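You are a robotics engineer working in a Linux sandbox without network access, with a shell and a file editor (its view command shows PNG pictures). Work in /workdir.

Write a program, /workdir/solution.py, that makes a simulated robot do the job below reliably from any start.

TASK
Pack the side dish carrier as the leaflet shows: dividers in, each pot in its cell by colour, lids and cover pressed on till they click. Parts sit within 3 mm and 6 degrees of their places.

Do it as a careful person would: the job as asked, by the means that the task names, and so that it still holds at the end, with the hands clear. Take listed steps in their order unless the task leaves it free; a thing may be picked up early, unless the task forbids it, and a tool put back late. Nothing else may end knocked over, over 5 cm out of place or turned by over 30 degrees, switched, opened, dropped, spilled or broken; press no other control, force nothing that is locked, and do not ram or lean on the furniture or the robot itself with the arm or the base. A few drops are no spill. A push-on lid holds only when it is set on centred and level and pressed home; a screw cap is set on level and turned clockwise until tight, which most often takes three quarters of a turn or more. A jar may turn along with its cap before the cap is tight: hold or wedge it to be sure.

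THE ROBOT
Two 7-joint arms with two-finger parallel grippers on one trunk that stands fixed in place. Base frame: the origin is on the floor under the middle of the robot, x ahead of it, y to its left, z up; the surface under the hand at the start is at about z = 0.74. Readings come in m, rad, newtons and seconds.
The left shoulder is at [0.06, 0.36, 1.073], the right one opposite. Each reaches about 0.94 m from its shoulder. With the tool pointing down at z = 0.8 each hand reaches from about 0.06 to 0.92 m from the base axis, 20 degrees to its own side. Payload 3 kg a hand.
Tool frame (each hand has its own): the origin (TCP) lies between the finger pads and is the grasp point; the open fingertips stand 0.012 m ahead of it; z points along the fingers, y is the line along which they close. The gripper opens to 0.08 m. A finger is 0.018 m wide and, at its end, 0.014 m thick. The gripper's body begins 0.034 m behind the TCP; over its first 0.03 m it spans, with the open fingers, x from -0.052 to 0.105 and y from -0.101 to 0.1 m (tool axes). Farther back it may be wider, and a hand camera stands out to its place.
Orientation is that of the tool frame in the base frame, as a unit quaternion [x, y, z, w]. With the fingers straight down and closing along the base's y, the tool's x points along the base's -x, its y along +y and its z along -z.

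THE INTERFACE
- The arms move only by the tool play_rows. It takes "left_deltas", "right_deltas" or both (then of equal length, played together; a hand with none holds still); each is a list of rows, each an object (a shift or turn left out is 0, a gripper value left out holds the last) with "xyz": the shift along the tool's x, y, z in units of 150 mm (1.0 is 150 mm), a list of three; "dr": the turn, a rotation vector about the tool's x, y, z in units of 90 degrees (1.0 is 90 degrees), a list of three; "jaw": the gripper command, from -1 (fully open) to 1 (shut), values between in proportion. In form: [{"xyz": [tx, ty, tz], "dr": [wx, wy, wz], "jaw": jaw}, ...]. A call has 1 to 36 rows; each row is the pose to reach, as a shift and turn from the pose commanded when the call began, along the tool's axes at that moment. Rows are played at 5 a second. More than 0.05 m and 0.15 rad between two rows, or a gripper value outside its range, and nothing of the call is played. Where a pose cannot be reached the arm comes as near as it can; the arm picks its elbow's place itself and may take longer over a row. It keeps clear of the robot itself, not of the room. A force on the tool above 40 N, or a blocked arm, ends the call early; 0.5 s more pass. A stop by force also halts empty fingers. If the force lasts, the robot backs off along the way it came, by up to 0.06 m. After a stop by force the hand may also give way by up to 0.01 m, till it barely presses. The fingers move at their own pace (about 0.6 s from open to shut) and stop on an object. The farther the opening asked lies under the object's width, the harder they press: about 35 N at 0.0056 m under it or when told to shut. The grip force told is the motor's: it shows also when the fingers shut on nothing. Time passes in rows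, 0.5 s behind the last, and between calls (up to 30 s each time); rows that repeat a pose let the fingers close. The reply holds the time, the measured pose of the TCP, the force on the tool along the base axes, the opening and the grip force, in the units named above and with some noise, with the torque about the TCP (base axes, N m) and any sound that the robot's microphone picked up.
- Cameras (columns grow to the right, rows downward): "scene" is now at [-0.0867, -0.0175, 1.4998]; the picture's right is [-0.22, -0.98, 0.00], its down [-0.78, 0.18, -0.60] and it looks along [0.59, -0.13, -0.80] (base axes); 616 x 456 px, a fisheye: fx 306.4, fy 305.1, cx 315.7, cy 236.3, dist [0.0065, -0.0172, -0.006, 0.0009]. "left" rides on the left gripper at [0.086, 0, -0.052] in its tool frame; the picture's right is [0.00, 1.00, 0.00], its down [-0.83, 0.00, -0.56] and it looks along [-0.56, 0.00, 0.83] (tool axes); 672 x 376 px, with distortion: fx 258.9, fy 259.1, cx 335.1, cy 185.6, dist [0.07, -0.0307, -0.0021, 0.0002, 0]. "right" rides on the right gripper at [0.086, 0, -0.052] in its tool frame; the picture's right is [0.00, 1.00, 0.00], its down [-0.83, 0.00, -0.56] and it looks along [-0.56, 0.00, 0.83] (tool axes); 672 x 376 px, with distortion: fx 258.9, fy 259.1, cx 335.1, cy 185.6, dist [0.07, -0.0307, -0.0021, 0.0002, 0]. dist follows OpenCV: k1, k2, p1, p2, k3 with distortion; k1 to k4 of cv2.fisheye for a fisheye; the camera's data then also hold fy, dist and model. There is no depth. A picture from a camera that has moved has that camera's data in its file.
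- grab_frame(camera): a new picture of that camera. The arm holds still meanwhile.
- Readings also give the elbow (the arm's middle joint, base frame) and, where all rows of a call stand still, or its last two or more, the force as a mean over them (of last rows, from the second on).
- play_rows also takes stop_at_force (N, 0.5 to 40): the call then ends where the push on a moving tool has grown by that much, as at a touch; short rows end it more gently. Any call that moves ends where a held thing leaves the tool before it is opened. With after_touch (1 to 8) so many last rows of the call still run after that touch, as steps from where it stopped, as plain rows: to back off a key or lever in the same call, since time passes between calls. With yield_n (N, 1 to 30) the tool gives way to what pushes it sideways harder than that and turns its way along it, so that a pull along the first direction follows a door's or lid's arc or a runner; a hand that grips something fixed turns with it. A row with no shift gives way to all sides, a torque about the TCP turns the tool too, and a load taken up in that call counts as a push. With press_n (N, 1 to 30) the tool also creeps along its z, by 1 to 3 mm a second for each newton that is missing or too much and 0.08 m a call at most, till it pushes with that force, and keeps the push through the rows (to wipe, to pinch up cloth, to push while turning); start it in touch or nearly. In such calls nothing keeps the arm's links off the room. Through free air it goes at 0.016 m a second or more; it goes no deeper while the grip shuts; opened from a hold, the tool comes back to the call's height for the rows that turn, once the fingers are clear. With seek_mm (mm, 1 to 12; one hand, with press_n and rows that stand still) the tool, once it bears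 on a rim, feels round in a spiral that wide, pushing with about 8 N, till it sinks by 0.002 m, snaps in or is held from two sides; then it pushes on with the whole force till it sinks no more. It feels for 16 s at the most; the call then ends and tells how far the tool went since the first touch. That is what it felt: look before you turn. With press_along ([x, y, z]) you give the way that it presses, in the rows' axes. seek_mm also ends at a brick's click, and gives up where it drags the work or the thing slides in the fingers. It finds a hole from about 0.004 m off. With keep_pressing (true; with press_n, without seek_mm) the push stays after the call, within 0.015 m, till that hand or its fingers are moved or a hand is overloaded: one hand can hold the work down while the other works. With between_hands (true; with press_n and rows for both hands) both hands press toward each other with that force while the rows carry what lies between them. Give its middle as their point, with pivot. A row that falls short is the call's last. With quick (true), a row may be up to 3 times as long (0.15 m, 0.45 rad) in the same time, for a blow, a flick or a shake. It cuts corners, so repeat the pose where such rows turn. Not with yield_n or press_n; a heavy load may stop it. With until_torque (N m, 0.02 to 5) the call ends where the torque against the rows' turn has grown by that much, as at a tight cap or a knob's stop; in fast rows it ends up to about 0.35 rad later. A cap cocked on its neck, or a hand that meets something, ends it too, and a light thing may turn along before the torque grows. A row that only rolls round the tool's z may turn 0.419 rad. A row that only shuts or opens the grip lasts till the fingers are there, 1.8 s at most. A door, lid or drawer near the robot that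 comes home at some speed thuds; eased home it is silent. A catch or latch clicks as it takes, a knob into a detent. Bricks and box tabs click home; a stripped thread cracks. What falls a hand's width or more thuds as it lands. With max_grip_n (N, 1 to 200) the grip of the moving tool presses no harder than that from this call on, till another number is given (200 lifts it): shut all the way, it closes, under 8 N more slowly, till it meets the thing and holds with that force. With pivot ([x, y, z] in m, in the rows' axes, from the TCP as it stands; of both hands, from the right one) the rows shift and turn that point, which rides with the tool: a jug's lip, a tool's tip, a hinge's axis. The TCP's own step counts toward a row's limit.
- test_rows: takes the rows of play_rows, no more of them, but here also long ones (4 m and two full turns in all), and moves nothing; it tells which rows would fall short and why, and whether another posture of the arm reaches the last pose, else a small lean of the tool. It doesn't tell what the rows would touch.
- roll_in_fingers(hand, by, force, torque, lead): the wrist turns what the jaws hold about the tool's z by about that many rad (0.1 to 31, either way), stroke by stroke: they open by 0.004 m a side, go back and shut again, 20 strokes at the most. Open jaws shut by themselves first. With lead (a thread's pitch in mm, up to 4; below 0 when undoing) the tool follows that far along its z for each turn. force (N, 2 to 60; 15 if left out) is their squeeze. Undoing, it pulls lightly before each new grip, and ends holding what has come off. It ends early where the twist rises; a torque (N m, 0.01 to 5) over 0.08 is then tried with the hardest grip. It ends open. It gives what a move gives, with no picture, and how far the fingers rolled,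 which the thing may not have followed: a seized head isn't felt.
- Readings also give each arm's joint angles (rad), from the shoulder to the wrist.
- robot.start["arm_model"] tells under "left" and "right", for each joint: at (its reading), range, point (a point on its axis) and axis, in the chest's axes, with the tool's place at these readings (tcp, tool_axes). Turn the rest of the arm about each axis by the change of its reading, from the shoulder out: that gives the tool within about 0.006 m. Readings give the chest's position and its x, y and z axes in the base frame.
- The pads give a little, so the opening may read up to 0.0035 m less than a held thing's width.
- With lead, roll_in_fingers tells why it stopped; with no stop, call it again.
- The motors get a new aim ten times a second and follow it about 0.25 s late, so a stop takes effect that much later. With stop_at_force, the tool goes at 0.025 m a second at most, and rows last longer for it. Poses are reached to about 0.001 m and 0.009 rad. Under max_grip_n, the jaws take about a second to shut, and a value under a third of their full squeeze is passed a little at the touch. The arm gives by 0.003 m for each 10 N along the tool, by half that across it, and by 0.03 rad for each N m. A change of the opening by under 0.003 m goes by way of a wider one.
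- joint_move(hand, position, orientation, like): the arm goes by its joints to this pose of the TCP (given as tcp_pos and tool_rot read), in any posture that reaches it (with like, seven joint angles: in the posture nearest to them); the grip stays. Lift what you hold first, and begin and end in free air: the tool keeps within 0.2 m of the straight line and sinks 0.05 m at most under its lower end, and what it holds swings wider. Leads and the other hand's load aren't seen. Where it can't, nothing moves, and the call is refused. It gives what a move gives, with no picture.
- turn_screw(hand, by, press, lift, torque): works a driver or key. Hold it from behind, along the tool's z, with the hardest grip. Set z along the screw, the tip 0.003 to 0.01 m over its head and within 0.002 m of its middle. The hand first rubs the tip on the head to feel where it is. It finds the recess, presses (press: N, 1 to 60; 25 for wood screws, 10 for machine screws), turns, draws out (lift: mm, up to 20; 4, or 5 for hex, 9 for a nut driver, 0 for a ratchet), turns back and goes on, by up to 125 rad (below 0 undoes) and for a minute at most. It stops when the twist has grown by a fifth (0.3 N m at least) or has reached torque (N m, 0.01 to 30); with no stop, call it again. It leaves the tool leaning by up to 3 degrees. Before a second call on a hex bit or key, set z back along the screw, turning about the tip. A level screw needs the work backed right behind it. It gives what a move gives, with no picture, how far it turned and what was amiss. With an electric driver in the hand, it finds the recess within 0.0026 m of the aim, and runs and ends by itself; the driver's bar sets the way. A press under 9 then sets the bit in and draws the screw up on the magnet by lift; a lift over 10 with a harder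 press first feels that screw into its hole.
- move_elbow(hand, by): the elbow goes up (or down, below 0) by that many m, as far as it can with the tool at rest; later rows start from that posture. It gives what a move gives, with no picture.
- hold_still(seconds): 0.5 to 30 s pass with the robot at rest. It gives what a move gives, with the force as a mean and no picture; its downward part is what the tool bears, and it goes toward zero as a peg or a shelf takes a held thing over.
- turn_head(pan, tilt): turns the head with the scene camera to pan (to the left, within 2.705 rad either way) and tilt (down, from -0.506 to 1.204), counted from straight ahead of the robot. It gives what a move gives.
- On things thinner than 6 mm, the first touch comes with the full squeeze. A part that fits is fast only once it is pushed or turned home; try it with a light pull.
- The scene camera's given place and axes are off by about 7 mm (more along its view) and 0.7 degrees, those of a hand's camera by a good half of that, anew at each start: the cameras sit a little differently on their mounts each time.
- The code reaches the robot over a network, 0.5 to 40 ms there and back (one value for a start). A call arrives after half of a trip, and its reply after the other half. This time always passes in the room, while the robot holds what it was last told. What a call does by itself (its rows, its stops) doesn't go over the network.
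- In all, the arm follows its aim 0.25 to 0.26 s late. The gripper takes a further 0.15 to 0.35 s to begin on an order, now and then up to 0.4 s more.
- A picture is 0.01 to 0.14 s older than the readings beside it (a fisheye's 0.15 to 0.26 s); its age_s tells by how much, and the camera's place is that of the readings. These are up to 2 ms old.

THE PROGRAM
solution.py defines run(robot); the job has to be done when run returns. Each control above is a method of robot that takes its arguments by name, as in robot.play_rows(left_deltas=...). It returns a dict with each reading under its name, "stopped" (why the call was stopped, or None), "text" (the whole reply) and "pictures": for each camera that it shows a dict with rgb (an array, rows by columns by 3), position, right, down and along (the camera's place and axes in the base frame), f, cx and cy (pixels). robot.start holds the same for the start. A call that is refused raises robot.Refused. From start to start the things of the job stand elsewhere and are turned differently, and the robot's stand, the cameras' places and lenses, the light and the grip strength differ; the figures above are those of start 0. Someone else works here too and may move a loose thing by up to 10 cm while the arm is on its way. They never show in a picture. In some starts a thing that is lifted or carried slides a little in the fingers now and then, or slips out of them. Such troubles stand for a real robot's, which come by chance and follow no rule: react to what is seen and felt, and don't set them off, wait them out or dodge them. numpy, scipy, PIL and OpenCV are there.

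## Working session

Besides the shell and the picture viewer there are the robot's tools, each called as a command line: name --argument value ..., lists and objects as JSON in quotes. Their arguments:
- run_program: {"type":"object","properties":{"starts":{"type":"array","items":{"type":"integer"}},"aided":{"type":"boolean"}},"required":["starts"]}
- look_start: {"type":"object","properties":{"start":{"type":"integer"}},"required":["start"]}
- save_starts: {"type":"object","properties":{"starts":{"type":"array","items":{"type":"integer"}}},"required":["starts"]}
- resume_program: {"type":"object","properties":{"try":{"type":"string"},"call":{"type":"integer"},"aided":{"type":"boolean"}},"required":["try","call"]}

Start 0 reads:
clock: 0.0
left_tcp_pos: [0.5887, 0.1813, 1.0642]
left_tool_rot: [0.0, 1.0, 0.0, 0.0]
left_wrist_force: [0.7, -0.2, 0.4]
left_wrist_torque: [0.02, -0.01, 0.02]
left_gripper_width: 0.0801
left_grip_force: 0.0
left_joint angles: [0.22, 0.038, 0.106, 2.04, -0.005, 1.063, 0.33]
left_elbow: [0.152, 0.3303, 1.388]
right_tcp_pos: [0.6246, -0.306, 1.0181]
right_tool_rot: [0.0, 1.0, 0.0, 0.0]
right_wrist_force: [-0.6, -0.1, 0.4]
right_wrist_torque: [0.01, -0.01, -0.02]
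right_gripper_width: 0.0802
right_grip_force: 0.1
right_joint angles: [0.066, 0.112, 0.03, 2.07, -0.003, 0.96, 0.098]
right_elbow: [0.1776, -0.3501, 1.3768]
chest position: [0.0, 0.0002, 1.073]
chest axes: [[1.0, 0.0, 0.0], [0.0, 1.0, 0.0], [0.0, 0.0, 1.0]]
head pan, tilt: [-0.223, 0.923]
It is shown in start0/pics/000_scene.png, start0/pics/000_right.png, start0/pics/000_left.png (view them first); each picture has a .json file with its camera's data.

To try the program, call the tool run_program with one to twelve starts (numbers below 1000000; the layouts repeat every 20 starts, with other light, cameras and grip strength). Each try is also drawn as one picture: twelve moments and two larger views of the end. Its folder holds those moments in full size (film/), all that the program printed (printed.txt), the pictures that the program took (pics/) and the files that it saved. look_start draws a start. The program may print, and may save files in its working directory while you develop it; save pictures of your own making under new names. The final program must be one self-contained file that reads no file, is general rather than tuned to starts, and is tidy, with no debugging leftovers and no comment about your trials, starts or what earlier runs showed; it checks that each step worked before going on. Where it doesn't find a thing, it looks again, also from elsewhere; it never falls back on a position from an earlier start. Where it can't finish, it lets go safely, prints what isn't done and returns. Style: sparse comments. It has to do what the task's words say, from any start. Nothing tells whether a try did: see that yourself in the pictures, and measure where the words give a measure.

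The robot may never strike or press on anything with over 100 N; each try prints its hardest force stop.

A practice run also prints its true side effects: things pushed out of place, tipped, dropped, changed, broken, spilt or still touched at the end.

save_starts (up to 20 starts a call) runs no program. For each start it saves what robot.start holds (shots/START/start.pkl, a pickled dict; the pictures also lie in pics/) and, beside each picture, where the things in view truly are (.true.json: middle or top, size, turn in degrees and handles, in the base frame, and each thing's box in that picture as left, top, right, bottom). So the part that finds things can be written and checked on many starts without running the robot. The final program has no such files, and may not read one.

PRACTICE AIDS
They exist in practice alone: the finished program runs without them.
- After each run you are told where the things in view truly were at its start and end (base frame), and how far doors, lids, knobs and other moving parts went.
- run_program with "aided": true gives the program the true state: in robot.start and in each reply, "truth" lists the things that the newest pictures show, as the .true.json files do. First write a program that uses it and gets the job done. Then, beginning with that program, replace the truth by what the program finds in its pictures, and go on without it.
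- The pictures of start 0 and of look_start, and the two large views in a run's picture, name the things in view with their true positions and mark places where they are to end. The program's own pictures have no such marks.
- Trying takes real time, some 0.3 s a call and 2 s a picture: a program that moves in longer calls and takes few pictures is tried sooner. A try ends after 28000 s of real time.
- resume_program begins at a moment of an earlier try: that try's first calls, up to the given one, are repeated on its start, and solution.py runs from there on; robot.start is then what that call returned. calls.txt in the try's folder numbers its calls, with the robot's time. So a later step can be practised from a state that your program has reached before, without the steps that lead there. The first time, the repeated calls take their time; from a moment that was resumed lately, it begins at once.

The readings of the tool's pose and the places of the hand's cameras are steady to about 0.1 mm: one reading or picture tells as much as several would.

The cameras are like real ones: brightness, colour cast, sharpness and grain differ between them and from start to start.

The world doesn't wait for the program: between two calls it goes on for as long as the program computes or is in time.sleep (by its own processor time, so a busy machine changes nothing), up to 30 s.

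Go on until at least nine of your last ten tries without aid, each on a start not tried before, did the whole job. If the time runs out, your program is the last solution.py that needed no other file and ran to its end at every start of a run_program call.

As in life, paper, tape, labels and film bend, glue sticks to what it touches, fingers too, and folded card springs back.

```bash
cd /workdir; ls -laR . | head -100; cat start0/pics/*.json; nproc; free -g; python3 -c "import cv2, scipy, numpy; print(cv2.__version__, scipy.__version__, numpy.__version__)"
```

```text
.:
total 16
drwxr-xr-x  4 agent agent 4096 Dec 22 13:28 .
drwxr-xr-x 22 root  root  4096 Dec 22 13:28 ..
drwxr-xr-x  2 agent agent 4096 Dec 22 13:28 pics
drwxr-xr-x  3 agent agent 4096 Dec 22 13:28 start0

./pics:
total 8
drwxr-xr-x 2 agent agent 4096 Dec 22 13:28 .
drwxr-xr-x 4 agent agent 4096 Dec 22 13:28 ..

./start0:
total 12
drwxr-xr-x 3 agent agent 4096 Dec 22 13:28 .
drwxr-xr-x 4 agent agent 4096 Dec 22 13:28 ..
drwxr-xr-x 2 agent agent 4096 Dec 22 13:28 pics

./start0/pics:
total 1072
drwxr-xr-x 2 agent agent   4096 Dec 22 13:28 .
drwxr-xr-x 3 agent agent   4096 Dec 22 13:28 ..
-rw-r--r-- 1 agent agent    272 Jan  1  1970 000_left.json
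-rw-r--r-- 1 agent agent 346149 Jan  1  1970 000_left.png
-rw-r--r-- 1 agent agent    272 Jan  1  1970 000_right.json
-rw-r--r-- 1 agent agent 322889 Jan  1  1970 000_right.png
-rw-r--r-- 1 agent agent    277 Jan  1  1970 000_scene.json
-rw-r--r-- 1 agent agent 402972 Jan  1  1970 000_scene.png
{"position": [0.5026, 0.1819, 1.1166], "right": [0.0001, 1.0, 0.0008], "down": [0.8271, -0.0005, 0.5622], "along": [0.5622, 0.0006, -0.8271], "f": 258.9, "cx": 335.1, "cy": 185.6, "fy": 259.1, "dist": [0.07, -0.0307, -0.0021, 0.0002, 0], "model": "radial", "age_s": 0.123}{"position": [0.539, -0.3059, 1.0689], "right": [0.0002, 1.0, 0.0005], "down": [0.8271, -0.0005, 0.5621], "along": [0.5621, 0.0004, -0.8271], "f": 258.9, "cx": 335.1, "cy": 185.6, "fy": 259.1, "dist": [0.07, -0.0307, -0.0021, 0.0002, 0], "model": "radial", "age_s": 0.114}{"position": [-0.0867, -0.0175, 1.4998], "right": [-0.2211, -0.9753, 0.0], "down": [-0.7776, 0.1763, -0.6035], "along": [0.5886, -0.1334, -0.7974], "f": 306.4, "cx": 315.7, "cy": 236.3, "fy": 305.1, "dist": [0.0065, -0.0172, -0.006, 0.0009], "model": "fisheye", "age_s": 0.182}2
               total        used        free      shared  buff/cache   available
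Mem:               3           0           3           0           0           3
Swap:              0           0           0
4.12.0 1.16.1 2.3.5
```

View /workdir/start0/pics/000_scene.png

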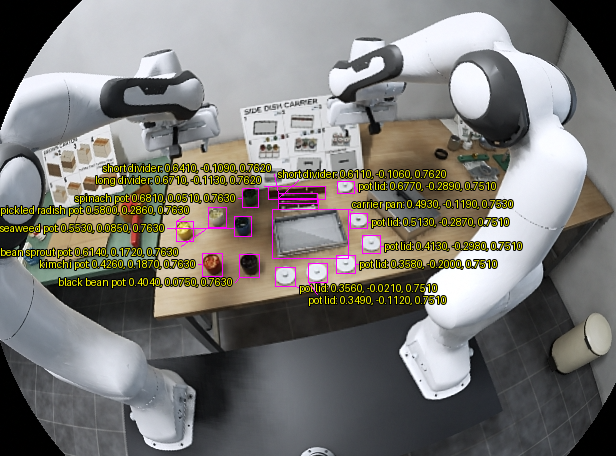

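View /workdir/start0/pics/000_right.png

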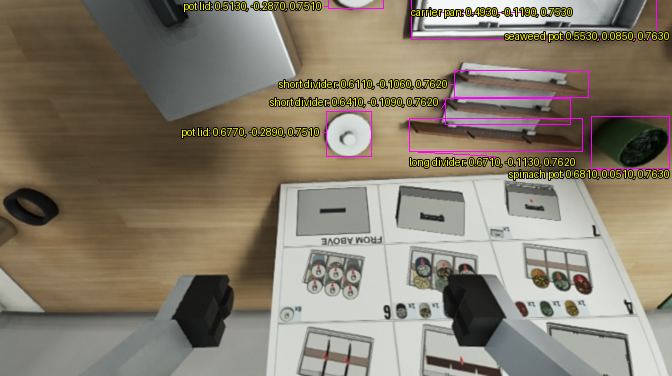

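View /workdir/start0/pics/000_left.png

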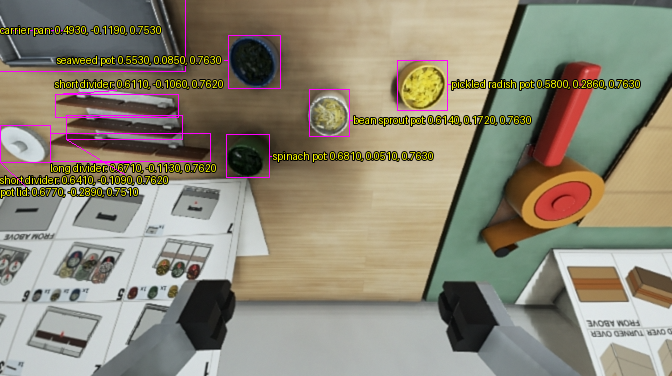

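save_starts --starts '[0,1,2,3,4,5,6,7,8,9,10,11,12,13,14,15,16,17,18,19]'

```text
shots/0: start.pkl, pics/000_scene.true.json, pics/000_right.true.json, pics/000_left.true.json
shots/1: start.pkl, pics/000_scene.true.json, pics/000_right.true.json, pics/000_left.true.json
shots/2: start.pkl, pics/000_scene.true.json, pics/000_right.true.json, pics/000_left.true.json
shots/3: start.pkl, pics/000_scene.true.json, pics/000_right.true.json, pics/000_left.true.json
shots/4: start.pkl, pics/000_scene.true.json, pics/000_right.true.json, pics/000_left.true.json
shots/5: start.pkl, pics/000_scene.true.json, pics/000_right.true.json, pics/000_left.true.json
shots/6: start.pkl, pics/000_scene.true.json, pics/000_right.true.json, pics/000_left.true.json
shots/7: start.pkl, pics/000_scene.true.json, pics/000_right.true.json, pics/000_left.true.json
shots/8: start.pkl, pics/000_scene.true.json, pics/000_right.true.json, pics/000_left.true.json
shots/9: start.pkl, pics/000_scene.true.json, pics/000_right.true.json, pics/000_left.true.json
shots/10: start.pkl, pics/000_scene.true.json, pics/000_right.true.json, pics/000_left.true.json
shots/11: start.pkl, pics/000_scene.true.json, pics/000_right.true.json, pics/000_left.true.json
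shots/12: start.pkl, pics/000_scene.true.json, pics/000_right.true.json, pics/000_left.true.json
shots/13: start.pkl, pics/000_scene.true.json, pics/000_right.true.json, pics/000_left.true.json
shots/14: start.pkl, pics/000_scene.true.json, pics/000_right.true.json, pics/000_left.true.json
shots/15: start.pkl, pics/000_scene.true.json, pics/000_right.true.json, pics/000_left.true.json
shots/16: start.pkl, pics/000_scene.true.json, pics/000_right.true.json, pics/000_left.true.json
shots/17: start.pkl, pics/000_scene.true.json, pics/000_right.true.json, pics/000_left.true.json
shots/18: start.pkl, pics/000_scene.true.json, pics/000_right.true.json, pics/000_left.true.json
shots/19: start.pkl, pics/000_scene.true.json, pics/000_right.true.json, pics/000_left.true.json
```

look_start --start 1

```text
clock: 0.0
left_tcp_pos: [0.6337, 0.1235, 1.0378]
left_tool_rot: [0.0, 1.0, 0.0, 0.0]
left_wrist_force: [-0.2, 0.0, 0.3]
left_wrist_torque: [-0.01, 0.01, 0.03]
left_gripper_width: 0.0801
left_grip_force: 0.0
left_joint angles: [0.311, 0.246, 0.087, 1.833, -0.024, 1.063, 0.408]
left_elbow: [0.2065, 0.3054, 1.359]
right_tcp_pos: [0.5291, -0.3976, 1.0132]
right_tool_rot: [0.0, 1.0, 0.0, 0.0]
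right_wrist_force: [-0.5, -0.2, 0.0]
right_wrist_torque: [-0.02, 0.03, 0.01]
right_gripper_width: 0.0799
right_grip_force: 0.2
right_joint angles: [-0.086, -0.157, 0.005, 2.409, 0.002, 0.888, -0.082]
right_elbow: [0.0914, -0.3603, 1.3991]
chest position: [0.0001, 0.0, 1.0731]
chest axes: [[1.0, 0.0004, 0.0], [-0.0004, 1.0, 0.0], [0.0, 0.0, 1.0]]
head pan, tilt: [-0.312, 0.923]
pictures: runs/002_start1/pics/000_scene.png, runs/002_start1/pics/000_right.png, runs/002_start1/pics/000_left.png
```

```bash
cd /workdir; ls shots/0/pics; python3 -c "
import json,pickle
d=json.load(open('shots/0/pics/000_scene.true.json'))
print(type(d))
for t in (d if isinstance(d,list) else d.items()): print(t)
s=pickle.load(open('shots/0/start.pkl','rb'))
for k,v in s.items():
    if k!='pictures': print(k,v)
print({k:{a:(b if a!='rgb' else b.shape) for a,b in v.items()} for k,v in s['pictures'].items()})
"
```

```text
000_left.json
000_left.png
000_left.true.json
000_right.json
000_right.png
000_right.true.json
000_scene.json
000_scene.png
000_scene.true.json
<class 'dict'>
('time_s', 0.0)
('things', [{'name': 'carrier pan', 'centre': [0.493, -0.119, 0.753], 'size': [0.217, 0.149, 0.026], 'yaw': -91.0, 'tilt': 0, 'foot_top_z': [0.74, 0.766], 'box': [272, 209, 348, 258]}, {'name': 'long divider', 'centre': [0.671, -0.113, 0.762], 'size': [0.199, 0.003, 0.034], 'yaw': -97.0, 'tilt': 0, 'foot_top_z': [0.745, 0.779], 'box': [268, 186, 325, 199]}, {'name': 'short divider', 'centre': [0.611, -0.106, 0.762], 'size': [0.131, 0.003, 0.034], 'yaw': -97.0, 'tilt': 0, 'foot_top_z': [0.745, 0.779], 'box': [278, 198, 318, 209]}, {'name': 'short divider', 'centre': [0.641, -0.109, 0.762], 'size': [0.131, 0.003, 0.034], 'yaw': -97.0, 'tilt': 0, 'foot_top_z': [0.745, 0.779], 'box': [278, 193, 317, 203]},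 {'name': 'kimchi pot', 'centre': [0.426, 0.187, 0.763], 'size': [0.052, 0.052, 0.046], 'yaw': 175.0, 'tilt': 0, 'foot_top_z': [0.74, 0.786], 'box': [202, 253, 222, 276]}, {'name': 'spinach pot', 'centre': [0.681, 0.051, 0.763], 'size': [0.052, 0.052, 0.046], 'yaw': -150.0, 'tilt': 0, 'foot_top_z': [0.74, 0.786], 'box': [242, 188, 258, 207]}, {'name': 'pickled radish pot', 'centre': [0.58, 0.286, 0.763], 'size': [0.052, 0.052, 0.046], 'yaw': 68.0, 'tilt': 0, 'foot_top_z': [0.74, 0.786], 'box': [176, 221, 193, 241]}, {'name': 'black bean pot', 'centre': [0.404, 0.075, 0.763], 'size': [0.052, 0.052, 0.046], 'yaw': -108.0, 'tilt': 0, 'foot_top_z': [0.74, 0.786], 'box': [239, 254, 259, 277]}, {'name': 'bean sprout pot', 'centre': [0.614, 0.172, 0.763], 'size': [0.052, 0.052, 0.046], 'yaw': 113.0, 'tilt': 0, 'foot_top_z': [0.74, 0.786], 'box': [208, 207, 226, 227]}, {'name': 'seaweed pot', 'centre': [0.553, 0.085, 0.763], 'size': [0.052, 0.052, 0.046], 'yaw': 21.0, 'tilt': 0, 'foot_top_z': [0.74, 0.786], 'box': [234, 216, 251, 236]}, {'name': 'pot lid', 'centre': [0.356, -0.021, 0.751], 'size': [0.058, 0.058, 0.023], 'yaw': -106.0, 'tilt': 0, 'foot_top_z': [0.74, 0.763], 'box': [275, 267, 295, 286]}, {'name': 'pot lid', 'centre': [0.349, -0.112, 0.751], 'size': [0.058, 0.058, 0.023], 'yaw': 82.0, 'tilt': 0, 'foot_top_z': [0.74, 0.763], 'box': [308, 263, 327, 282]}, {'name': 'pot lid', 'centre': [0.358, -0.2, 0.751], 'size': [0.058, 0.058, 0.023], 'yaw': 150.0, 'tilt': 0, 'foot_top_z': [0.74, 0.763], 'box': [336, 255, 355, 273]}, {'name': 'pot lid', 'centre': [0.413, -0.298, 0.751], 'size': [0.058, 0.058, 0.023], 'yaw': 91.0, 'tilt': 0, 'foot_top_z': [0.74, 0.763], 'box': [362, 235, 380, 253]}, {'name': 'pot lid', 'centre': [0.513, -0.287, 0.751], 'size': [0.058, 0.058, 0.023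], 'yaw': 97.0, 'tilt': 0, 'foot_top_z': [0.74, 0.763], 'box': [350, 213, 367, 228]}, {'name': 'pot lid', 'centre': [0.677, -0.289, 0.751], 'size': [0.058, 0.058, 0.023], 'yaw': 80.0, 'tilt': 0, 'foot_top_z': [0.74, 0.763], 'box': [337, 181, 354, 193]}])
stopped None
text clock: 0.0
left_tcp_pos: [0.5887, 0.1813, 1.0642]
left_tool_rot: [0.0, 1.0, 0.0, 0.0]
left_wrist_force: [0.7, -0.2, 0.4]
left_wrist_torque: [0.02, -0.01, 0.02]
left_gripper_width: 0.0801
left_grip_force: 0.0
left_joint angles: [0.22, 0.038, 0.106, 2.04, -0.005, 1.063, 0.33]
left_elbow: [0.152, 0.3303, 1.388]
right_tcp_pos: [0.6246, -0.306, 1.0181]
right_tool_rot: [0.0, 1.0, 0.0, 0.0]
right_wrist_force: [-0.6, -0.1, 0.4]
right_wrist_torque: [0.01, -0.01, -0.02]
right_gripper_width: 0.0802
right_grip_force: 0.1
right_joint angles: [0.066, 0.112, 0.03, 2.07, -0.003, 0.96, 0.098]
right_elbow: [0.1776, -0.3501, 1.3768]
chest position: [0.0, 0.0002, 1.073]
chest axes: [[1.0, 0.0, 0.0], [0.0, 1.0, 0.0], [0.0, 0.0, 1.0]]
head pan, tilt: [-0.223, 0.923]
clock 0.0
left_tcp_pos [0.5887, 0.1813, 1.0642]
left_tool_rot [0.0, 1.0, 0.0, 0.0]
left_wrist_force [0.7, -0.2, 0.4]
left_wrist_torque [0.02, -0.01, 0.02]
left_gripper_width 0.0801
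left_grip_force 0.0
left_joint angles [0.22, 0.038, 0.106, 2.04, -0.005, 1.063, 0.33]
left_elbow [0.152, 0.3303, 1.388]
right_tcp_pos [0.6246, -0.306, 1.0181]
right_tool_rot [0.0, 1.0, 0.0, 0.0]
right_wrist_force [-0.6, -0.1, 0.4]
right_wrist_torque [0.01, -0.01, -0.02]
right_gripper_width 0.0802
right_grip_force 0.1
right_joint angles [0.066, 0.112, 0.03, 2.07, -0.003, 0.96, 0.098]
right_elbow [0.1776, -0.3501, 1.3768]
chest position [0.0, 0.0002, 1.073]
chest axes [[1.0, 0.0, 0.0], [0.0, 1.0, 0.0], [0.0, 0.0, 1.0]]
head pan, tilt [-0.223, 0.923]
arm_model {'left': {'at': [0.22009, 0.03787, 0.10681, 2.04046, -0.00454, 1.0636, 0.32917], 'range': [[-2.86234, 2.86234], [-1.72788, 1.72788], [-2.86234, 2.86234], [0.10472, 3.03687], [-2.86234, 2.86234], [-0.57596, 3.12414], [-3.64774, 2.07694]], 'point': [[0.06, 0.36, 0.0], [0.06, 0.36, 0.0], [0.0717, 0.3574, 0.3158], [0.1498, 0.3309, 0.3127], [0.5054, 0.2098, 0.1982], [0.5054, 0.2098, 0.1982], [0.5887, 0.1814, 0.0912]], 'axis': [[0.0, 0.0, -1.0], [0.2183, 0.9759, 0.0], [-0.037, 0.0083, -0.9993], [0.321, 0.9471, -0.004], [-0.8272, 0.2825, 0.4858], [0.3232, 0.9463, 0.0], [0.0001, 0.0, 1.0]], 'slides': [False, False, False, False, False, False, False], 'tcp': [0.5887, 0.1814, -0.0088], 'tool_axes': [[-1.0, -0.0001, 0.0001], [-0.0001, 1.0, 0.0], [-0.0001, 0.0, -1.0]]}, 'right': {'at': [0.06597, 0.11257, 0.02985, 2.06944, -0.00419, 0.95958, 0.09791], 'range': [[-2.86234, 2.86234], [-1.72788, 1.72788], [-2.86234, 2.86234], [0.10472, 3.03687], [-2.86234, 2.86234], [-0.57596, 3.12414], [-3.64774, 2.07694]], 'point': [[0.06, -0.36, 0.0], [0.06, -0.36, 0.0], [0.0954, -0.3577, 0.314], [0.177, -0.3498, 0.3047], [0.5371, -0.3148, 0.152], [0.5371, -0.3148, 0.152], [0.6247, -0.3061, 0.045]], 'axis': [[0.0, 0.0, 1.0], [-0.0659, 0.9978, 0.0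], [0.1121, 0.0074, 0.9937], [-0.0955, 0.9954, 0.0033], [0.8151, 0.0801, -0.5738], [-0.0978, 0.9952, 0.0], [0.0001, 0.0, -1.0]], 'slides': [False, False, False, False, False, False, False], 'tcp': [0.6247, -0.3061, -0.055], 'tool_axes': [[-1.0, 0.0, -0.0001], [0.0, 1.0, 0.0], [0.0001, 0.0, -1.0]]}}
{'scene': {'position': array([-0.0867, -0.0175,  1.4998]), 'right': array([-0.2211, -0.9753,  0.    ]), 'down': array([-0.7776,  0.1763, -0.6035]), 'along': array([ 0.5886, -0.1334, -0.7974]), 'f': 306.4, 'cx': 315.7, 'cy': 236.3, 'fy': 305.1, 'dist': array([ 0.0065, -0.0172, -0.006 ,  0.0009]), 'model': 'fisheye', 'age_s': 0.182, 'rgb': (456, 616, 3)}, 'right': {'position': array([ 0.539 , -0.3059,  1.0689]), 'right': array([2.e-04, 1.e+00, 5.e-04]), 'down': array([ 8.271e-01, -5.000e-04,  5.621e-01]), 'along': array([ 5.621e-01,  4.000e-04, -8.271e-01]), 'f': 258.9, 'cx': 335.1, 'cy': 185.6, 'fy': 259.1, 'dist': array([ 0.07  , -0.0307, -0.0021,  0.0002,  0.    ]), 'model': 'radial', 'age_s': 0.114, 'rgb': (376, 672, 3)}, 'left': {'position': array([0.5026, 0.1819, 1.1166]), 'right': array([1.e-04, 1.e+00, 8.e-04]), 'down': array([ 8.271e-01, -5.000e-04,  5.622e-01]), 'along': array([ 5.622e-01,  6.000e-04, -8.271e-01]), 'f': 258.9, 'cx': 335.1, 'cy': 185.6, 'fy': 259.1, 'dist': array([ 0.07  , -0.0307, -0.0021,  0.0002,  0.    ]), 'model': 'radial', 'age_s': 0.123, 'rgb': (376, 672, 3)}}
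```

View /workdir/runs/002_start1/pics/000_scene.png

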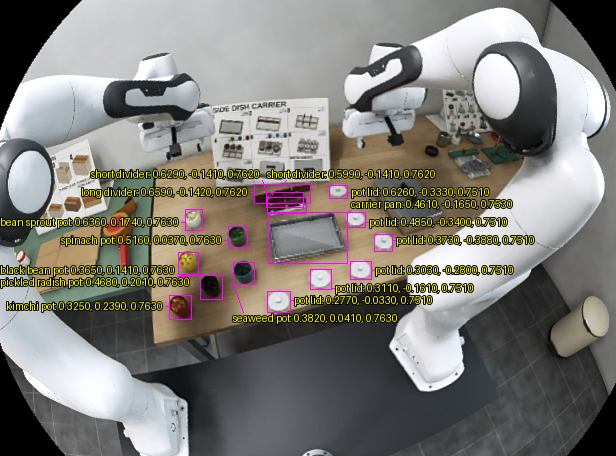

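```bash
cd /workdir; mkdir -p dev; cat > dev/tab.py <<'E'
import json,pickle,glob
for s in range(20):
    th={}
    for c in ['scene','left','right']:
        d=json.load(open(f'shots/{s}/pics/000_{c}.true.json'))
        for k in d:
            if k not in('time_s','things'): print(k,d[k])
        for t in d['things']:
            th[(t['name'],tuple(t.get('centre',t.get('top'))))]=t
    st=pickle.load(open(f'shots/{s}/start.pkl','rb'))
    print('==',s,st['left_tcp_pos'],st['right_tcp_pos'],st['head pan, tilt'])
    if s==0:
        for k,t in sorted(th.items()):
            if 'pot' not in k[0]: print(t)
    print('; '.join(f"{k[0].replace(' pot','').replace('pot ','').replace('carrier ','').replace(' divider','')[:7]} {k[1][0]:.2f},{k[1][1]:.2f}"+(f",{k[1][2]:.3f} y{t['yaw']:.0f}" if 'pot' not in k[0] else '') for k,t in sorted(th.items())))
E
python3 dev/tab.py
```

```text
== 0 [0.5887, 0.1813, 1.0642] [0.6246, -0.306, 1.0181] [-0.223, 0.923]
{'name': 'carrier pan', 'centre': [0.493, -0.119, 0.753], 'size': [0.217, 0.149, 0.026], 'yaw': -91.0, 'tilt': 0, 'foot_top_z': [0.74, 0.766], 'box': [411, -15, 656, 39]}
{'name': 'long divider', 'centre': [0.671, -0.113, 0.762], 'size': [0.199, 0.003, 0.034], 'yaw': -97.0, 'tilt': 0, 'foot_top_z': [0.745, 0.779], 'box': [409, 118, 582, 151]}
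{'name': 'short divider', 'centre': [0.611, -0.106, 0.762], 'size': [0.131, 0.003, 0.034], 'yaw': -97.0, 'tilt': 0, 'foot_top_z': [0.745, 0.779], 'box': [454, 70, 588, 97]}
{'name': 'short divider', 'centre': [0.641, -0.109, 0.762], 'size': [0.131, 0.003, 0.034], 'yaw': -97.0, 'tilt': 0, 'foot_top_z': [0.745, 0.779], 'box': [445, 98, 570, 124]}
bean sp 0.61,0.17; black b 0.40,0.07; pan 0.49,-0.12,0.753 y-91; kimchi 0.43,0.19; long 0.67,-0.11,0.762 y-97; pickled 0.58,0.29; lid 0.35,-0.11; lid 0.36,-0.02; lid 0.36,-0.20; lid 0.41,-0.30; lid 0.51,-0.29; lid 0.68,-0.29; seaweed 0.55,0.09; short 0.61,-0.11,0.762 y-97; short 0.64,-0.11,0.762 y-97; spinach 0.68,0.05
== 1 [0.6337, 0.1235, 1.0378] [0.5291, -0.3976, 1.0132] [-0.312, 0.923]
bean sp 0.64,0.17; black b 0.36,0.14; pan 0.46,-0.17,0.753 y-95; kimchi 0.33,0.24; long 0.66,-0.14,0.762 y-90; pickled 0.47,0.20; lid 0.28,-0.03; lid 0.30,-0.28; lid 0.31,-0.16; lid 0.37,-0.39; lid 0.48,-0.34; lid 0.63,-0.33; seaweed 0.38,0.04; short 0.60,-0.14,0.762 y-90; short 0.63,-0.14,0.762 y-90; spinach 0.52,0.04
== 2 [0.5664, 0.3482, 1.0053] [0.6293, -0.1679, 1.0275] [-0.063, 0.934]
bean sp 0.67,0.35; black b 0.43,0.22; pan 0.55,0.05,0.753 y-95; kimchi 0.41,0.34; long 0.75,0.04,0.762 y-69; pickled 0.56,0.33; lid 0.41,-0.06; lid 0.41,0.13; lid 0.41,0.02; lid 0.42,-0.16; lid 0.54,-0.17; lid 0.68,-0.17; seaweed 0.55,0.24; short 0.70,0.01,0.762 y-69; short 0.73,0.03,0.762 y-69; spinach 0.75,0.19
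== 3 [0.6299, 0.2579, 1.0676] [0.5375, -0.2012, 1.0304] [-0.302, 0.632]
bean sp 0.63,0.32; black b 0.38,0.20; pan 0.45,-0.02,0.753 y-83; kimchi 0.33,0.33; long 0.65,-0.08,0.762 y-98; pickled 0.43,0.33; lid 0.30,-0.02; lid 0.30,-0.15; lid 0.31,0.06; lid 0.38,-0.20; lid 0.47,-0.20; lid 0.57,-0.19; seaweed 0.51,0.22; short 0.59,-0.07,0.762 y-98; short 0.62,-0.08,0.762 y-98; spinach 0.63,0.17
== 4 [0.452, 0.2996, 1.0192] [0.638, -0.2112, 1.0443] [0.278, 0.822]
bean sp 0.46,0.42; black b 0.35,0.22; pan 0.46,0.03,0.753 y-90; kimchi 0.32,0.35; long 0.64,0.05,0.762 y-78; pickled 0.45,0.30; lid 0.31,-0.16; lid 0.31,0.11; lid 0.32,-0.06; lid 0.33,0.04; lid 0.42,-0.16; lid 0.62,-0.10; seaweed 0.46,0.20; short 0.58,0.04,0.762 y-78; short 0.61,0.04,0.762 y-78; spinach 0.56,0.27
== 5 [0.4801, 0.1865, 1.0349] [0.4665, -0.2785, 1.0776] [-0.471, 0.717]
bean sp 0.65,0.25; black b 0.48,0.16; pan 0.56,-0.07,0.753 y-90; kimchi 0.46,0.27; long 0.72,-0.00,0.762 y-93; pickled 0.55,0.22; lid 0.39,-0.08; lid 0.42,0.01; lid 0.43,-0.17; lid 0.44,-0.31; lid 0.56,-0.30; lid 0.67,-0.24; seaweed 0.56,0.08; short 0.66,-0.00,0.762 y-93; short 0.69,-0.00,0.762 y-93; spinach 0.64,0.12
== 6 [0.5247, 0.2289, 1.0305] [0.5034, -0.2554, 1.0196] [0.017, 0.897]
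bean sp 0.72,0.26; black b 0.42,0.20; pan 0.55,-0.03,0.753 y-89; kimchi 0.45,0.30; long 0.73,-0.00,0.762 y-75; pickled 0.56,0.29; lid 0.37,-0.18; lid 0.40,-0.02; lid 0.42,0.10; lid 0.47,-0.20; lid 0.57,-0.21; lid 0.68,-0.32; seaweed 0.62,0.17; short 0.67,-0.02,0.762 y-75; short 0.70,-0.01,0.762 y-75; spinach 0.70,0.17
== 7 [0.5795, 0.1471, 0.991] [0.5245, -0.2754, 1.011] [-0.283, 0.908]
bean sp 0.76,0.14; black b 0.53,0.04; pan 0.61,-0.14,0.753 y-92; kimchi 0.50,0.23; long 0.80,-0.13,0.762 y-86; pickled 0.59,0.16; lid 0.45,-0.26; lid 0.46,-0.07; lid 0.46,-0.16; lid 0.52,-0.37; lid 0.63,-0.38; lid 0.74,-0.33; seaweed 0.63,0.03; short 0.74,-0.14,0.762 y-86; short 0.77,-0.14,0.762 y-86; spinach 0.73,0.02
== 8 [0.4831, 0.2043, 1.0699] [0.4587, -0.2306, 0.9884] [-0.054, 0.698]
bean sp 0.63,0.36; black b 0.42,0.15; pan 0.51,-0.02,0.753 y-90; kimchi 0.34,0.21; long 0.69,-0.03,0.762 y-89; pickled 0.63,0.23; lid 0.32,0.09; lid 0.35,-0.15; lid 0.35,-0.01; lid 0.44,-0.20; lid 0.55,-0.20; lid 0.69,-0.20; seaweed 0.53,0.21; short 0.63,-0.03,0.762 y-89; short 0.66,-0.03,0.762 y-89; spinach 0.66,0.15
== 9 [0.6656, 0.1226, 1.0414] [0.4745, -0.2957, 0.9955] [-0.435, 1.023]
bean sp 0.69,0.21; black b 0.52,0.04; pan 0.60,-0.17,0.753 y-90; kimchi 0.46,0.14; long 0.79,-0.19,0.762 y-95; pickled 0.57,0.11; lid 0.45,-0.26; lid 0.47,-0.07; lid 0.48,-0.17; lid 0.54,-0.36; lid 0.62,-0.33; lid 0.77,-0.35; seaweed 0.70,0.03; short 0.73,-0.19,0.762 y-95; short 0.76,-0.19,0.762 y-95; spinach 0.72,-0.04
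== 10 [0.5197, 0.1245, 1.0754] [0.5308, -0.3426, 1.0831] [-0.005, 0.873]
bean sp 0.74,0.27; black b 0.54,0.07; pan 0.61,-0.13,0.753 y-86; kimchi 0.46,0.12; long 0.79,-0.13,0.762 y-87; pickled 0.57,0.21; lid 0.45,-0.11; lid 0.45,-0.25; lid 0.46,-0.03; lid 0.53,-0.30; lid 0.62,-0.30; lid 0.71,-0.30; seaweed 0.66,0.07; short 0.73,-0.13,0.762 y-87; short 0.76,-0.13,0.762 y-87; spinach 0.75,0.09
== 11 [0.4088, 0.0374, 1.0591] [0.5122, -0.3677, 1.0072] [-0.089, 0.962]
bean sp 0.64,0.25; black b 0.51,0.00; pan 0.60,-0.18,0.753 y-88; kimchi 0.50,0.20; long 0.78,-0.13,0.762 y-83; pickled 0.61,0.12; lid 0.45,-0.30; lid 0.46,-0.17; lid 0.47,-0.08; lid 0.54,-0.34; lid 0.61,-0.34; lid 0.76,-0.34; seaweed 0.61,-0.03; short 0.72,-0.14,0.762 y-83; short 0.75,-0.14,0.762 y-83; spinach 0.69,0.02
== 12 [0.5372, 0.2665, 1.0418] [0.6404, -0.1279, 0.9815] [0.0, 0.864]
bean sp 0.82,0.39; black b 0.53,0.24; pan 0.60,0.03,0.753 y-90; kimchi 0.55,0.33; long 0.77,0.05,0.762 y-85; pickled 0.63,0.35; lid 0.43,0.20; lid 0.45,-0.02; lid 0.46,0.08; lid 0.55,-0.18; lid 0.65,-0.19; lid 0.78,-0.17; seaweed 0.61,0.21; short 0.71,0.05,0.762 y-85; short 0.74,0.05,0.762 y-85; spinach 0.70,0.23
== 13 [0.5072, 0.1794, 1.0376] [0.467, -0.2313, 1.0348] [-0.232, 0.925]
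bean sp 0.61,0.23; black b 0.32,0.14; pan 0.45,-0.06,0.753 y-81; kimchi 0.34,0.24; long 0.63,-0.05,0.762 y-85; pickled 0.44,0.22; lid 0.28,0.04; lid 0.29,-0.05; lid 0.29,-0.24; lid 0.39,-0.29; lid 0.47,-0.26; lid 0.59,-0.20; seaweed 0.45,0.11; short 0.57,-0.05,0.762 y-85; short 0.60,-0.05,0.762 y-85; spinach 0.60,0.12
== 14 [0.4811, 0.2208, 1.0143] [0.6438, -0.1861, 1.0726] [-0.093, 0.932]
bean sp 0.61,0.26; black b 0.37,0.18; pan 0.51,-0.01,0.753 y-90; kimchi 0.43,0.32; long 0.69,0.00,0.762 y-74; pickled 0.67,0.35; lid 0.34,-0.13; lid 0.35,0.09; lid 0.37,-0.01; lid 0.45,-0.19; lid 0.53,-0.18; lid 0.67,-0.16; seaweed 0.48,0.21; short 0.63,-0.01,0.762 y-74; short 0.66,-0.01,0.762 y-74; spinach 0.61,0.18
== 15 [0.485, 0.2158, 1.0576] [0.6299, -0.3042, 1.0513] [0.003, 0.784]
bean sp 0.58,0.25; black b 0.40,0.14; pan 0.49,-0.04,0.753 y-93; kimchi 0.41,0.29; long 0.68,-0.07,0.762 y-87; pickled 0.48,0.22; lid 0.31,-0.07; lid 0.32,0.04; lid 0.34,-0.20; lid 0.43,-0.21; lid 0.56,-0.22; lid 0.65,-0.22; seaweed 0.49,0.13; short 0.62,-0.07,0.762 y-87; short 0.65,-0.07,0.762 y-87; spinach 0.66,0.09
== 16 [0.6591, 0.2133, 0.9825] [0.5752, -0.229, 1.0484] [-0.271, 0.909]
bean sp 0.60,0.26; black b 0.50,0.20; pan 0.60,-0.02,0.753 y-90; kimchi 0.53,0.37; long 0.80,-0.07,0.762 y-84; pickled 0.72,0.34; lid 0.44,-0.12; lid 0.45,-0.03; lid 0.45,0.11; lid 0.54,-0.20; lid 0.64,-0.18; lid 0.73,-0.23; seaweed 0.64,0.14; short 0.74,-0.07,0.762 y-84; short 0.77,-0.07,0.762 y-84; spinach 0.75,0.10
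== 17 [0.5239, 0.1133, 1.004] [0.5217, -0.2967, 1.0251] [-0.239, 0.937]
bean sp 0.62,0.19; black b 0.39,0.13; pan 0.51,-0.07,0.753 y-88; kimchi 0.39,0.22; long 0.70,-0.14,0.762 y-80; pickled 0.48,0.22; lid 0.33,0.04; lid 0.36,-0.16; lid 0.37,-0.06; lid 0.42,-0.29; lid 0.51,-0.26; lid 0.63,-0.29; seaweed 0.53,0.13; short 0.64,-0.15,0.762 y-80; short 0.67,-0.14,0.762 y-80; spinach 0.63,0.10
== 18 [0.5876, 0.1575, 0.9971] [0.4945, -0.3143, 1.0092] [-0.304, 0.988]
bean sp 0.72,0.14; black b 0.51,0.10; pan 0.59,-0.12,0.753 y-92; kimchi 0.50,0.21; long 0.81,-0.10,0.762 y-91; pickled 0.58,0.29; lid 0.45,-0.13; lid 0.46,-0.01; lid 0.46,-0.22; lid 0.54,-0.32; lid 0.64,-0.32; lid 0.75,-0.23; seaweed 0.64,0.03; short 0.75,-0.10,0.762 y-91; short 0.78,-0.10,0.762 y-91; spinach 0.75,0.04
== 19 [0.5185, 0.1814, 1.0842] [0.4965, -0.2436, 1.0048] [-0.016, 0.714]
bean sp 0.76,0.16; black b 0.47,0.07; pan 0.61,-0.14,0.753 y-88; kimchi 0.53,0.18; long 0.78,-0.15,0.762 y-93; pickled 0.63,0.24; lid 0.43,-0.12; lid 0.44,-0.23; lid 0.48,-0.03; lid 0.51,-0.33; lid 0.61,-0.31; lid 0.77,-0.32; seaweed 0.68,0.04; short 0.72,-0.14,0.762 y-93; short 0.75,-0.14,0.762 y-93; spinach 0.77,0.04
```

```bash
cd /workdir; python3 -c "
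import cv2,numpy as np
ims=[cv2.imread(f'shots/{s}/pics/000_scene.png')[60:360,110:510] for s in range(20)]
cv2.imwrite('dev/m.png',np.vstack([np.hstack(ims[i*4:i*4+4]) for i in range(5)]))
"
```

```text
(no output)
```

View /workdir/dev/m.png

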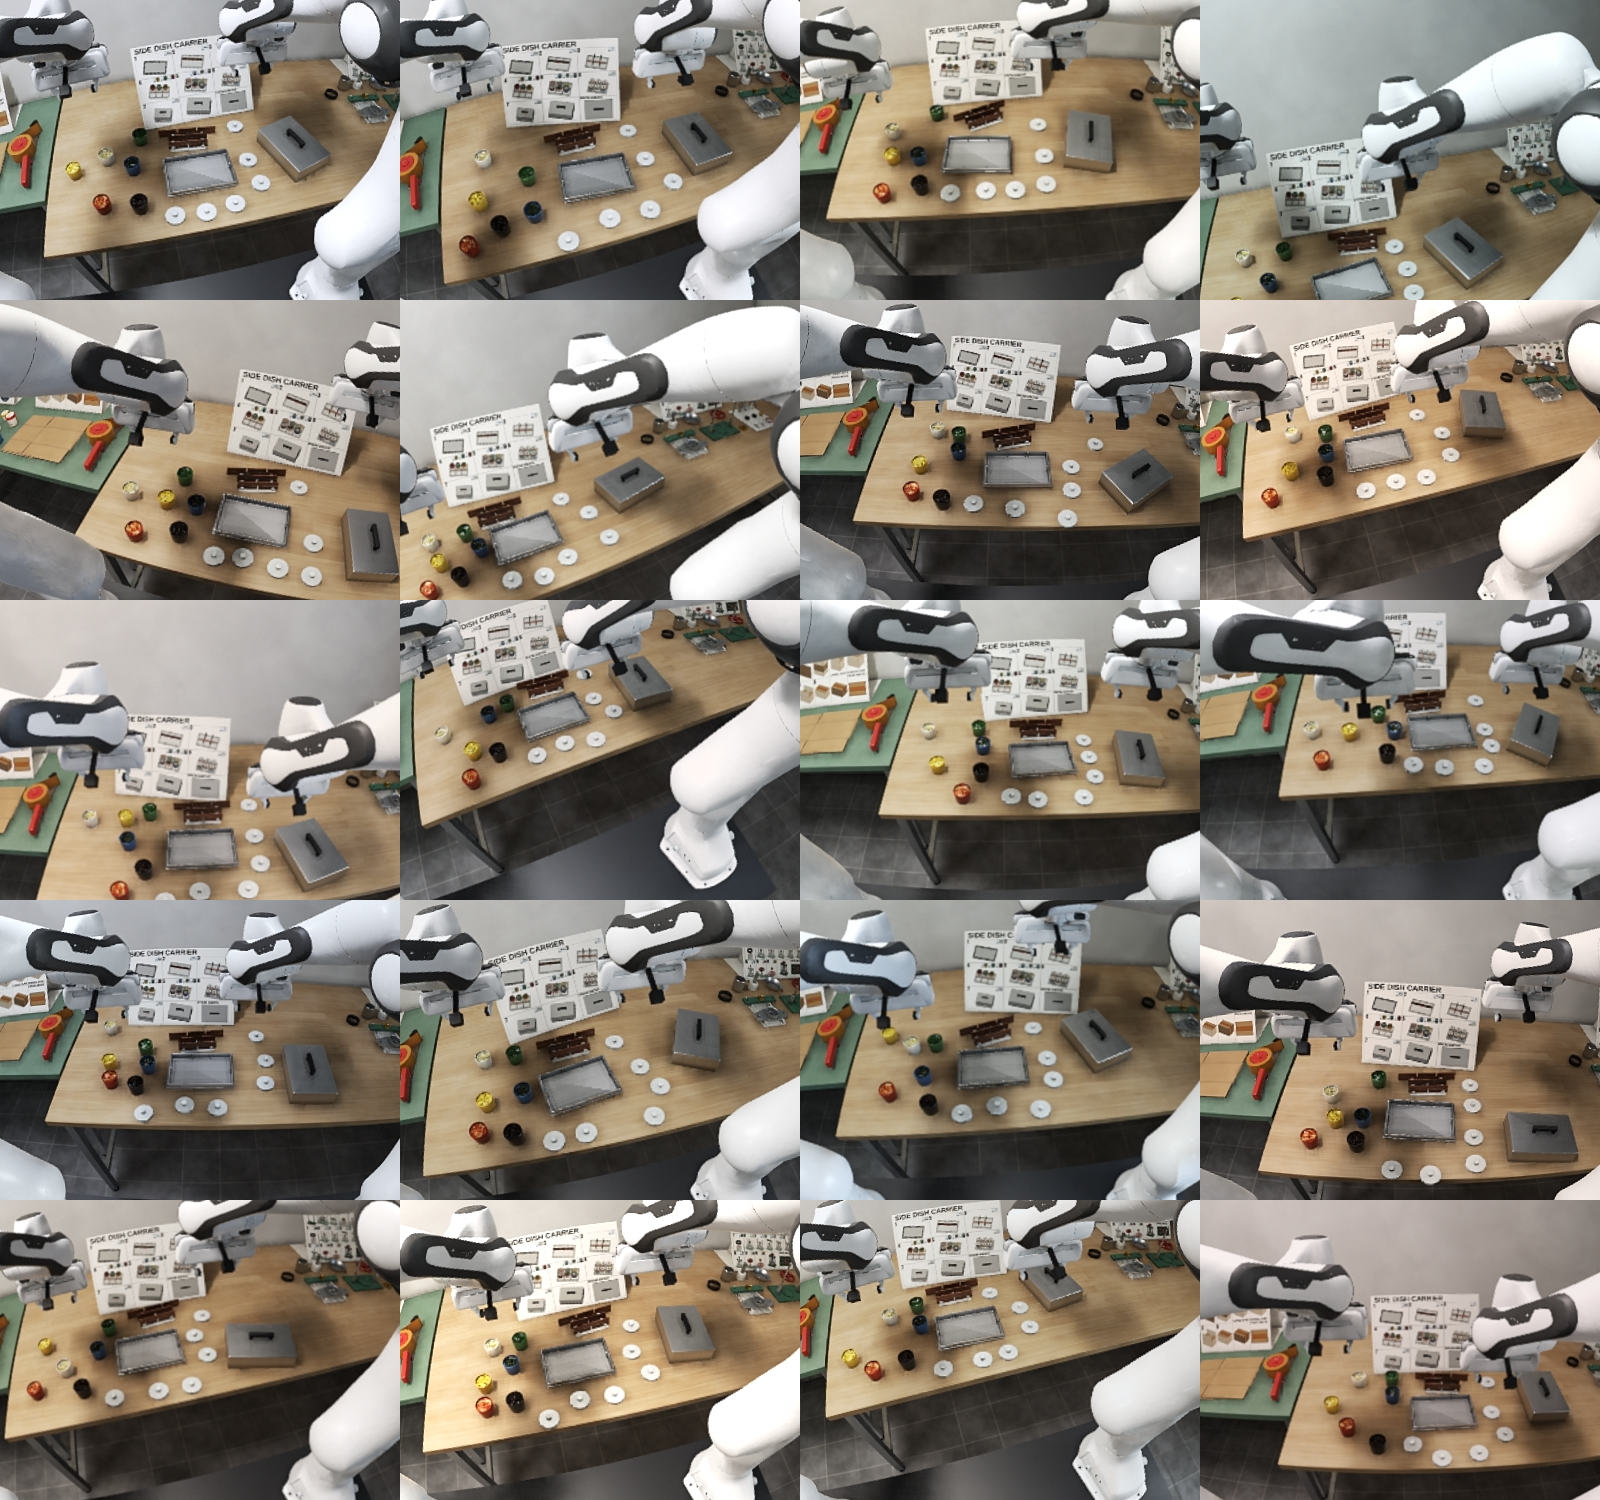

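```bash
cd /workdir; cat > dev/lib0.py <<'E'
import numpy as np, cv2, pickle, json
from scipy.spatial.transform import Rotation as Rot

CAM_POS = np.array([0.086, 0, -0.052])
CAM_DIR = np.array([-0.5622, 0, 0.8271])
DOWN = np.diag([-1.0, 1.0, -1.0])

def rz(a): return Rot.from_rotvec([0, 0, a]).as_matrix()
def ry(a): return Rot.from_rotvec([0, a, 0]).as_matrix()
def down(yaw=0.0, pitch=0.0):
    return rz(yaw) @ ry(-pitch) @ DOWN

class Bot:
    def __init__(s, robot):
        s.r = robot; s.last = robot.start; s.log=[]
    def pose(s, h):
        return np.array(s.last[h+'_tcp_pos']), Rot.from_quat(s.last[h+'_tool_rot']).as_matrix()
    def rows(s, h, p, R, step=0.04, jaw=None, hold=0):
        p0, R0 = s.pose(h)
        d = R0.T @ (np.array(p)-p0); w = Rot.from_matrix(R0.T @ R).as_rotvec()
        n = int(max(1, np.ceil(np.linalg.norm(d)/step), np.ceil(np.linalg.norm(w)/0.13)))
        rows = []
        for i in list(range(1, n+1))+[n]*hold:
            r = {'xyz': list(d*i/n/0.15), 'dr': list(w*i/n/(np.pi/2))}
            if jaw is not None: r['jaw']=jaw
            rows.append(r)
        return rows
    def move(s, h, p, R, step=0.04, jaw=None, hold=0, **kw):
        s.last = s.r.play_rows(**{h+'_deltas': s.rows(h,p,R,step,jaw,hold)}, **kw)
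        q,Q = s.pose(h)
        print(h, 'move', np.round(p,4), 'err', np.round((q-p)*1000,1), np.round(Rot.from_matrix(Q@R.T).as_rotvec(),4), 'F', s.last[h+'_wrist_force'], 'w', s.last[h+'_gripper_width'], s.last['stopped'], 't', s.last['clock'], list(s.last['pictures']))
        return s.last
    def look(s, h, target, dist, yaw=0, pitch=0):
        R = down(yaw, pitch)
        p = np.array(target) - R@CAM_DIR*dist - R@CAM_POS
        s.move(h, p, R, hold=1)
        return s.grab(h)
    def grab(s,h):
        r = s.r.grab_frame(camera=h)
        s.log.append(r)
        return r
    def dump(s):
        pickle.dump(s.log, open('log.pkl','wb'))
E
cat > dev/e1.py <<'E'
def run(robot):
    b = Bot(robot)
    print(robot.start.get('truth'))
    r=b.look('right',[0.82,-0.09,0.83],0.30,0,0.3)
    print(r['text']); print(r.keys()); print(b.last['text'])
    for z,x in((0.87,0.84),(0.80,0.79)):
        for y in (-0.17,-0.09,-0.01):
            b.look('right',[x,y,z],0.19,0,0.3)
    b.move('right',[0.55,-0.12,0.95],down())
    r=b.look('right',[0.493,-0.119,0.75],0.2,0,-0.4)
    r=b.look('right',[0.493,-0.119,0.75],0.16,0,0)
    r=b.look('right',[0.64,-0.11,0.76],0.17,0,0.4)
    b.move('right',[0.55,-0.3,0.95],down())
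    r=b.look('right',[0.513,-0.287,0.75],0.15,0,0.3)
    b.move('right',[0.55,-0.4,0.98],down())
    r=b.look('right',[0.55,-0.45,0.78],0.3,0,0)
    print(r.get('truth'))
    r=b.look('left',[0.55,0.15,0.78],0.25,0,0)
    r=b.look('left',[0.426,0.187,0.77],0.15,0,0.3)
    b.dump()
E
cat dev/lib0.py dev/e1.py > solution.py
```

```text
(no output)
```

run_program --starts '[0]' --aided true

```text
start 0: the program ran to its end; ended at 27 s after 31 calls; force stops 0; side effects: none; picture: runs/003_start0/film.png
truly, at the start (base frame, m): carrier pan middle [0.493, -0.119, 0.753], turned -91.0 degrees; long divider middle [0.671, -0.113, 0.762], turned -97.0 degrees; short divider middle [0.611, -0.106, 0.762], turned -97.0 degrees; short divider middle [0.641, -0.109, 0.762], turned -97.0 degrees; kimchi pot middle [0.426, 0.187, 0.763], turned 175.0 degrees; spinach pot middle [0.681, 0.051, 0.763], turned -150.0 degrees; pickled radish pot middle [0.58, 0.286, 0.763], turned 68.0 degrees; black bean pot middle [0.404, 0.075, 0.763], turned -108.0 degrees; bean sprout pot middle [0.614, 0.172, 0.763], turned 113.0 degrees; seaweed pot middle [0.553, 0.085, 0.763], turned 21.0 degrees; pot lid middle [0.356, -0.021, 0.751], turned -106.0 degrees; pot lid middle [0.349, -0.112, 0.751], turned 82.0 degrees; pot lid middle [0.358, -0.2, 0.751], turned 150.0 degrees; pot lid middle [0.413, -0.298, 0.751], turned 91.0 degrees; pot lid middle [0.513, -0.287, 0.751], turned 97.0 degrees; pot lid middle [0.677, -0.289, 0.751], turned 80.0 degrees
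truly, at the end (base frame, m): carrier pan middle [0.493, -0.119, 0.753], turned -91.0 degrees; long divider middle [0.671, -0.113, 0.762], turned -97.0 degrees; short divider middle [0.611, -0.106, 0.762], turned -97.0 degrees; short divider middle [0.641, -0.109, 0.762], turned -97.0 degrees; kimchi pot middle [0.426, 0.187, 0.763], turned 175.0 degrees; spinach pot middle [0.681, 0.051, 0.763], turned -150.0 degrees; pickled radish pot middle [0.58, 0.286, 0.763], turned 68.0 degrees; black bean pot middle [0.404, 0.075, 0.763], turned -108.0 degrees; bean sprout pot middle [0.614, 0.172, 0.763], turned 113.0 degrees; seaweed pot middle [0.553, 0.085, 0.763], turned 21.0 degrees; pot lid middle [0.356, -0.021, 0.751], turned -106.0 degrees; pot lid middle [0.349, -0.112, 0.751], turned 82.0 degrees; pot lid middle [0.358, -0.2, 0.751], turned 150.0 degrees; pot lid middle [0.413, -0.298, 0.751], turned 91.0 degrees; pot lid middle [0.513, -0.287, 0.751], turned 97.0 degrees; pot lid middle [0.677, -0.289, 0.751], turned 80.0 degrees
pan', 'centre': [0.493, -0.119, 0.753], 'size': [0.217, 0.149, 0.026], 'yaw': -91.0, 'tilt': 0, 'foot_top_z': [0.74, 0.766]}, {'name': 'long divider', 'centre': [0.671, -0.113, 0.762], 'size': [0.199, 0.003, 0.034], 'yaw': -97.0, 'tilt': 0, 'foot_top_z': [0.745, 0.779]}, {'name': 'short divider', 'centre': [0.611, -0.106, 0.762], 'size': [0.131, 0.003, 0.034], 'yaw': -97.0, 'tilt': 0, 'foot_top_z': [0.745, 0.779]}, {'name': 'short divider', 'centre': [0.641, -0.109, 0.762], 'size': [0.131, 0.003, 0.034], 'yaw': -97.0, 'tilt': 0, 'foot_top_z': [0.745, 0.779]}, {'name': 'kimchi pot', 'centre': [0.426, 0.187, 0.763], 'size': [0.052, 0.052, 0.046], 'yaw': 175.0, 'tilt': 0, 'foot_top_z': [0.74, 0.786]}, {'name': 'spinach pot', 'centre': [0.681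, 0.051, 0.763], 'size': [0.052, 0.052, 0.046], 'yaw': -150.0, 'tilt': 0, 'foot_top_z': [0.74, 0.786]}, {'name': 'pickled radish pot', 'centre': [0.58, 0.286, 0.763], 'size': [0.052, 0.052, 0.046], 'yaw': 68.0, 'tilt': 0, 'foot_top_z': [0.74, 0.786]}, {'name': 'black bean pot', 'centre': [0.404, 0.075, 0.763], 'size': [0.052, 0.052, 0.046], 'yaw': -108.0, 'tilt': 0, 'foot_top_z': [0.74, 0.786]}, {'name': 'bean sprout pot', 'centre': [0.614, 0.172, 0.763], 'size': [0.052, 0.052, 0.046], 'yaw': 113.0, 'tilt': 0, 'foot_top_z': [0.74, 0.786]}, {'name': 'seaweed pot', 'centre': [0.553, 0.085, 0.763], 'size': [0.052, 0.052, 0.046], 'yaw': 21.0, 'tilt': 0, 'foot_top_z': [0.74, 0.786]}, {'name': 'pot lid', 'centre': [0.356, -0.021, 0.751], 'size': [0.058, 0.058, 0.023], 'yaw': -106.0, 'tilt': 0, 'foot_top_z': [0.74, 0.763]}, {'name': 'pot lid', 'centre': [0.349, -0.112, 0.751], 'size': [0.058, 0.058, 0.023], 'yaw': 82.0, 'tilt': 0, 'foot_top_z': [0.74, 0.763]}, {'name': 'pot lid', 'centre': [0.358, -0.2, 0.751], 'size': [0.058, 0.058, 0.023], 'yaw': 150.0, 'tilt': 0, 'foot_top_z': [0.74, 0.763]}, {'name': 'pot lid', 'centre': [0.413, -0.298, 0.751], 'size': [0.058, 0.058, 0.023], 'yaw': 91.0, 'tilt': 0, 'foot_top_z': [0.74, 0.763]}, {'name': 'pot lid', 'centre': [0.513, -0.287, 0.751], 'size': [0.058, 0.058, 0.023], 'yaw': 97.0, 'tilt': 0, 'foot_top_z': [0.74, 0.763]}, {'name': 'pot lid', 'centre': [0.677, -0.289, 0.751], 'size': [0.058, 0.058, 0.023], 'yaw': 80.0, 'tilt': 0, 'foot_top_z': [0.74, 0.763]}]
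left move [0.4955 0.15   0.9348] err [-2.  -1.1  0.1] [0. 0. 0.] F [-0.2, 0.9, -0.7] w 0.0801 None t 25.2 []
left move [0.4063 0.187  0.8393] err [ 1.3 -0.1 -0.3] [0.002  0.0009 0.0003] F [0.3, 0.1, -0.3] w 0.0801 None t 27.1 []
```

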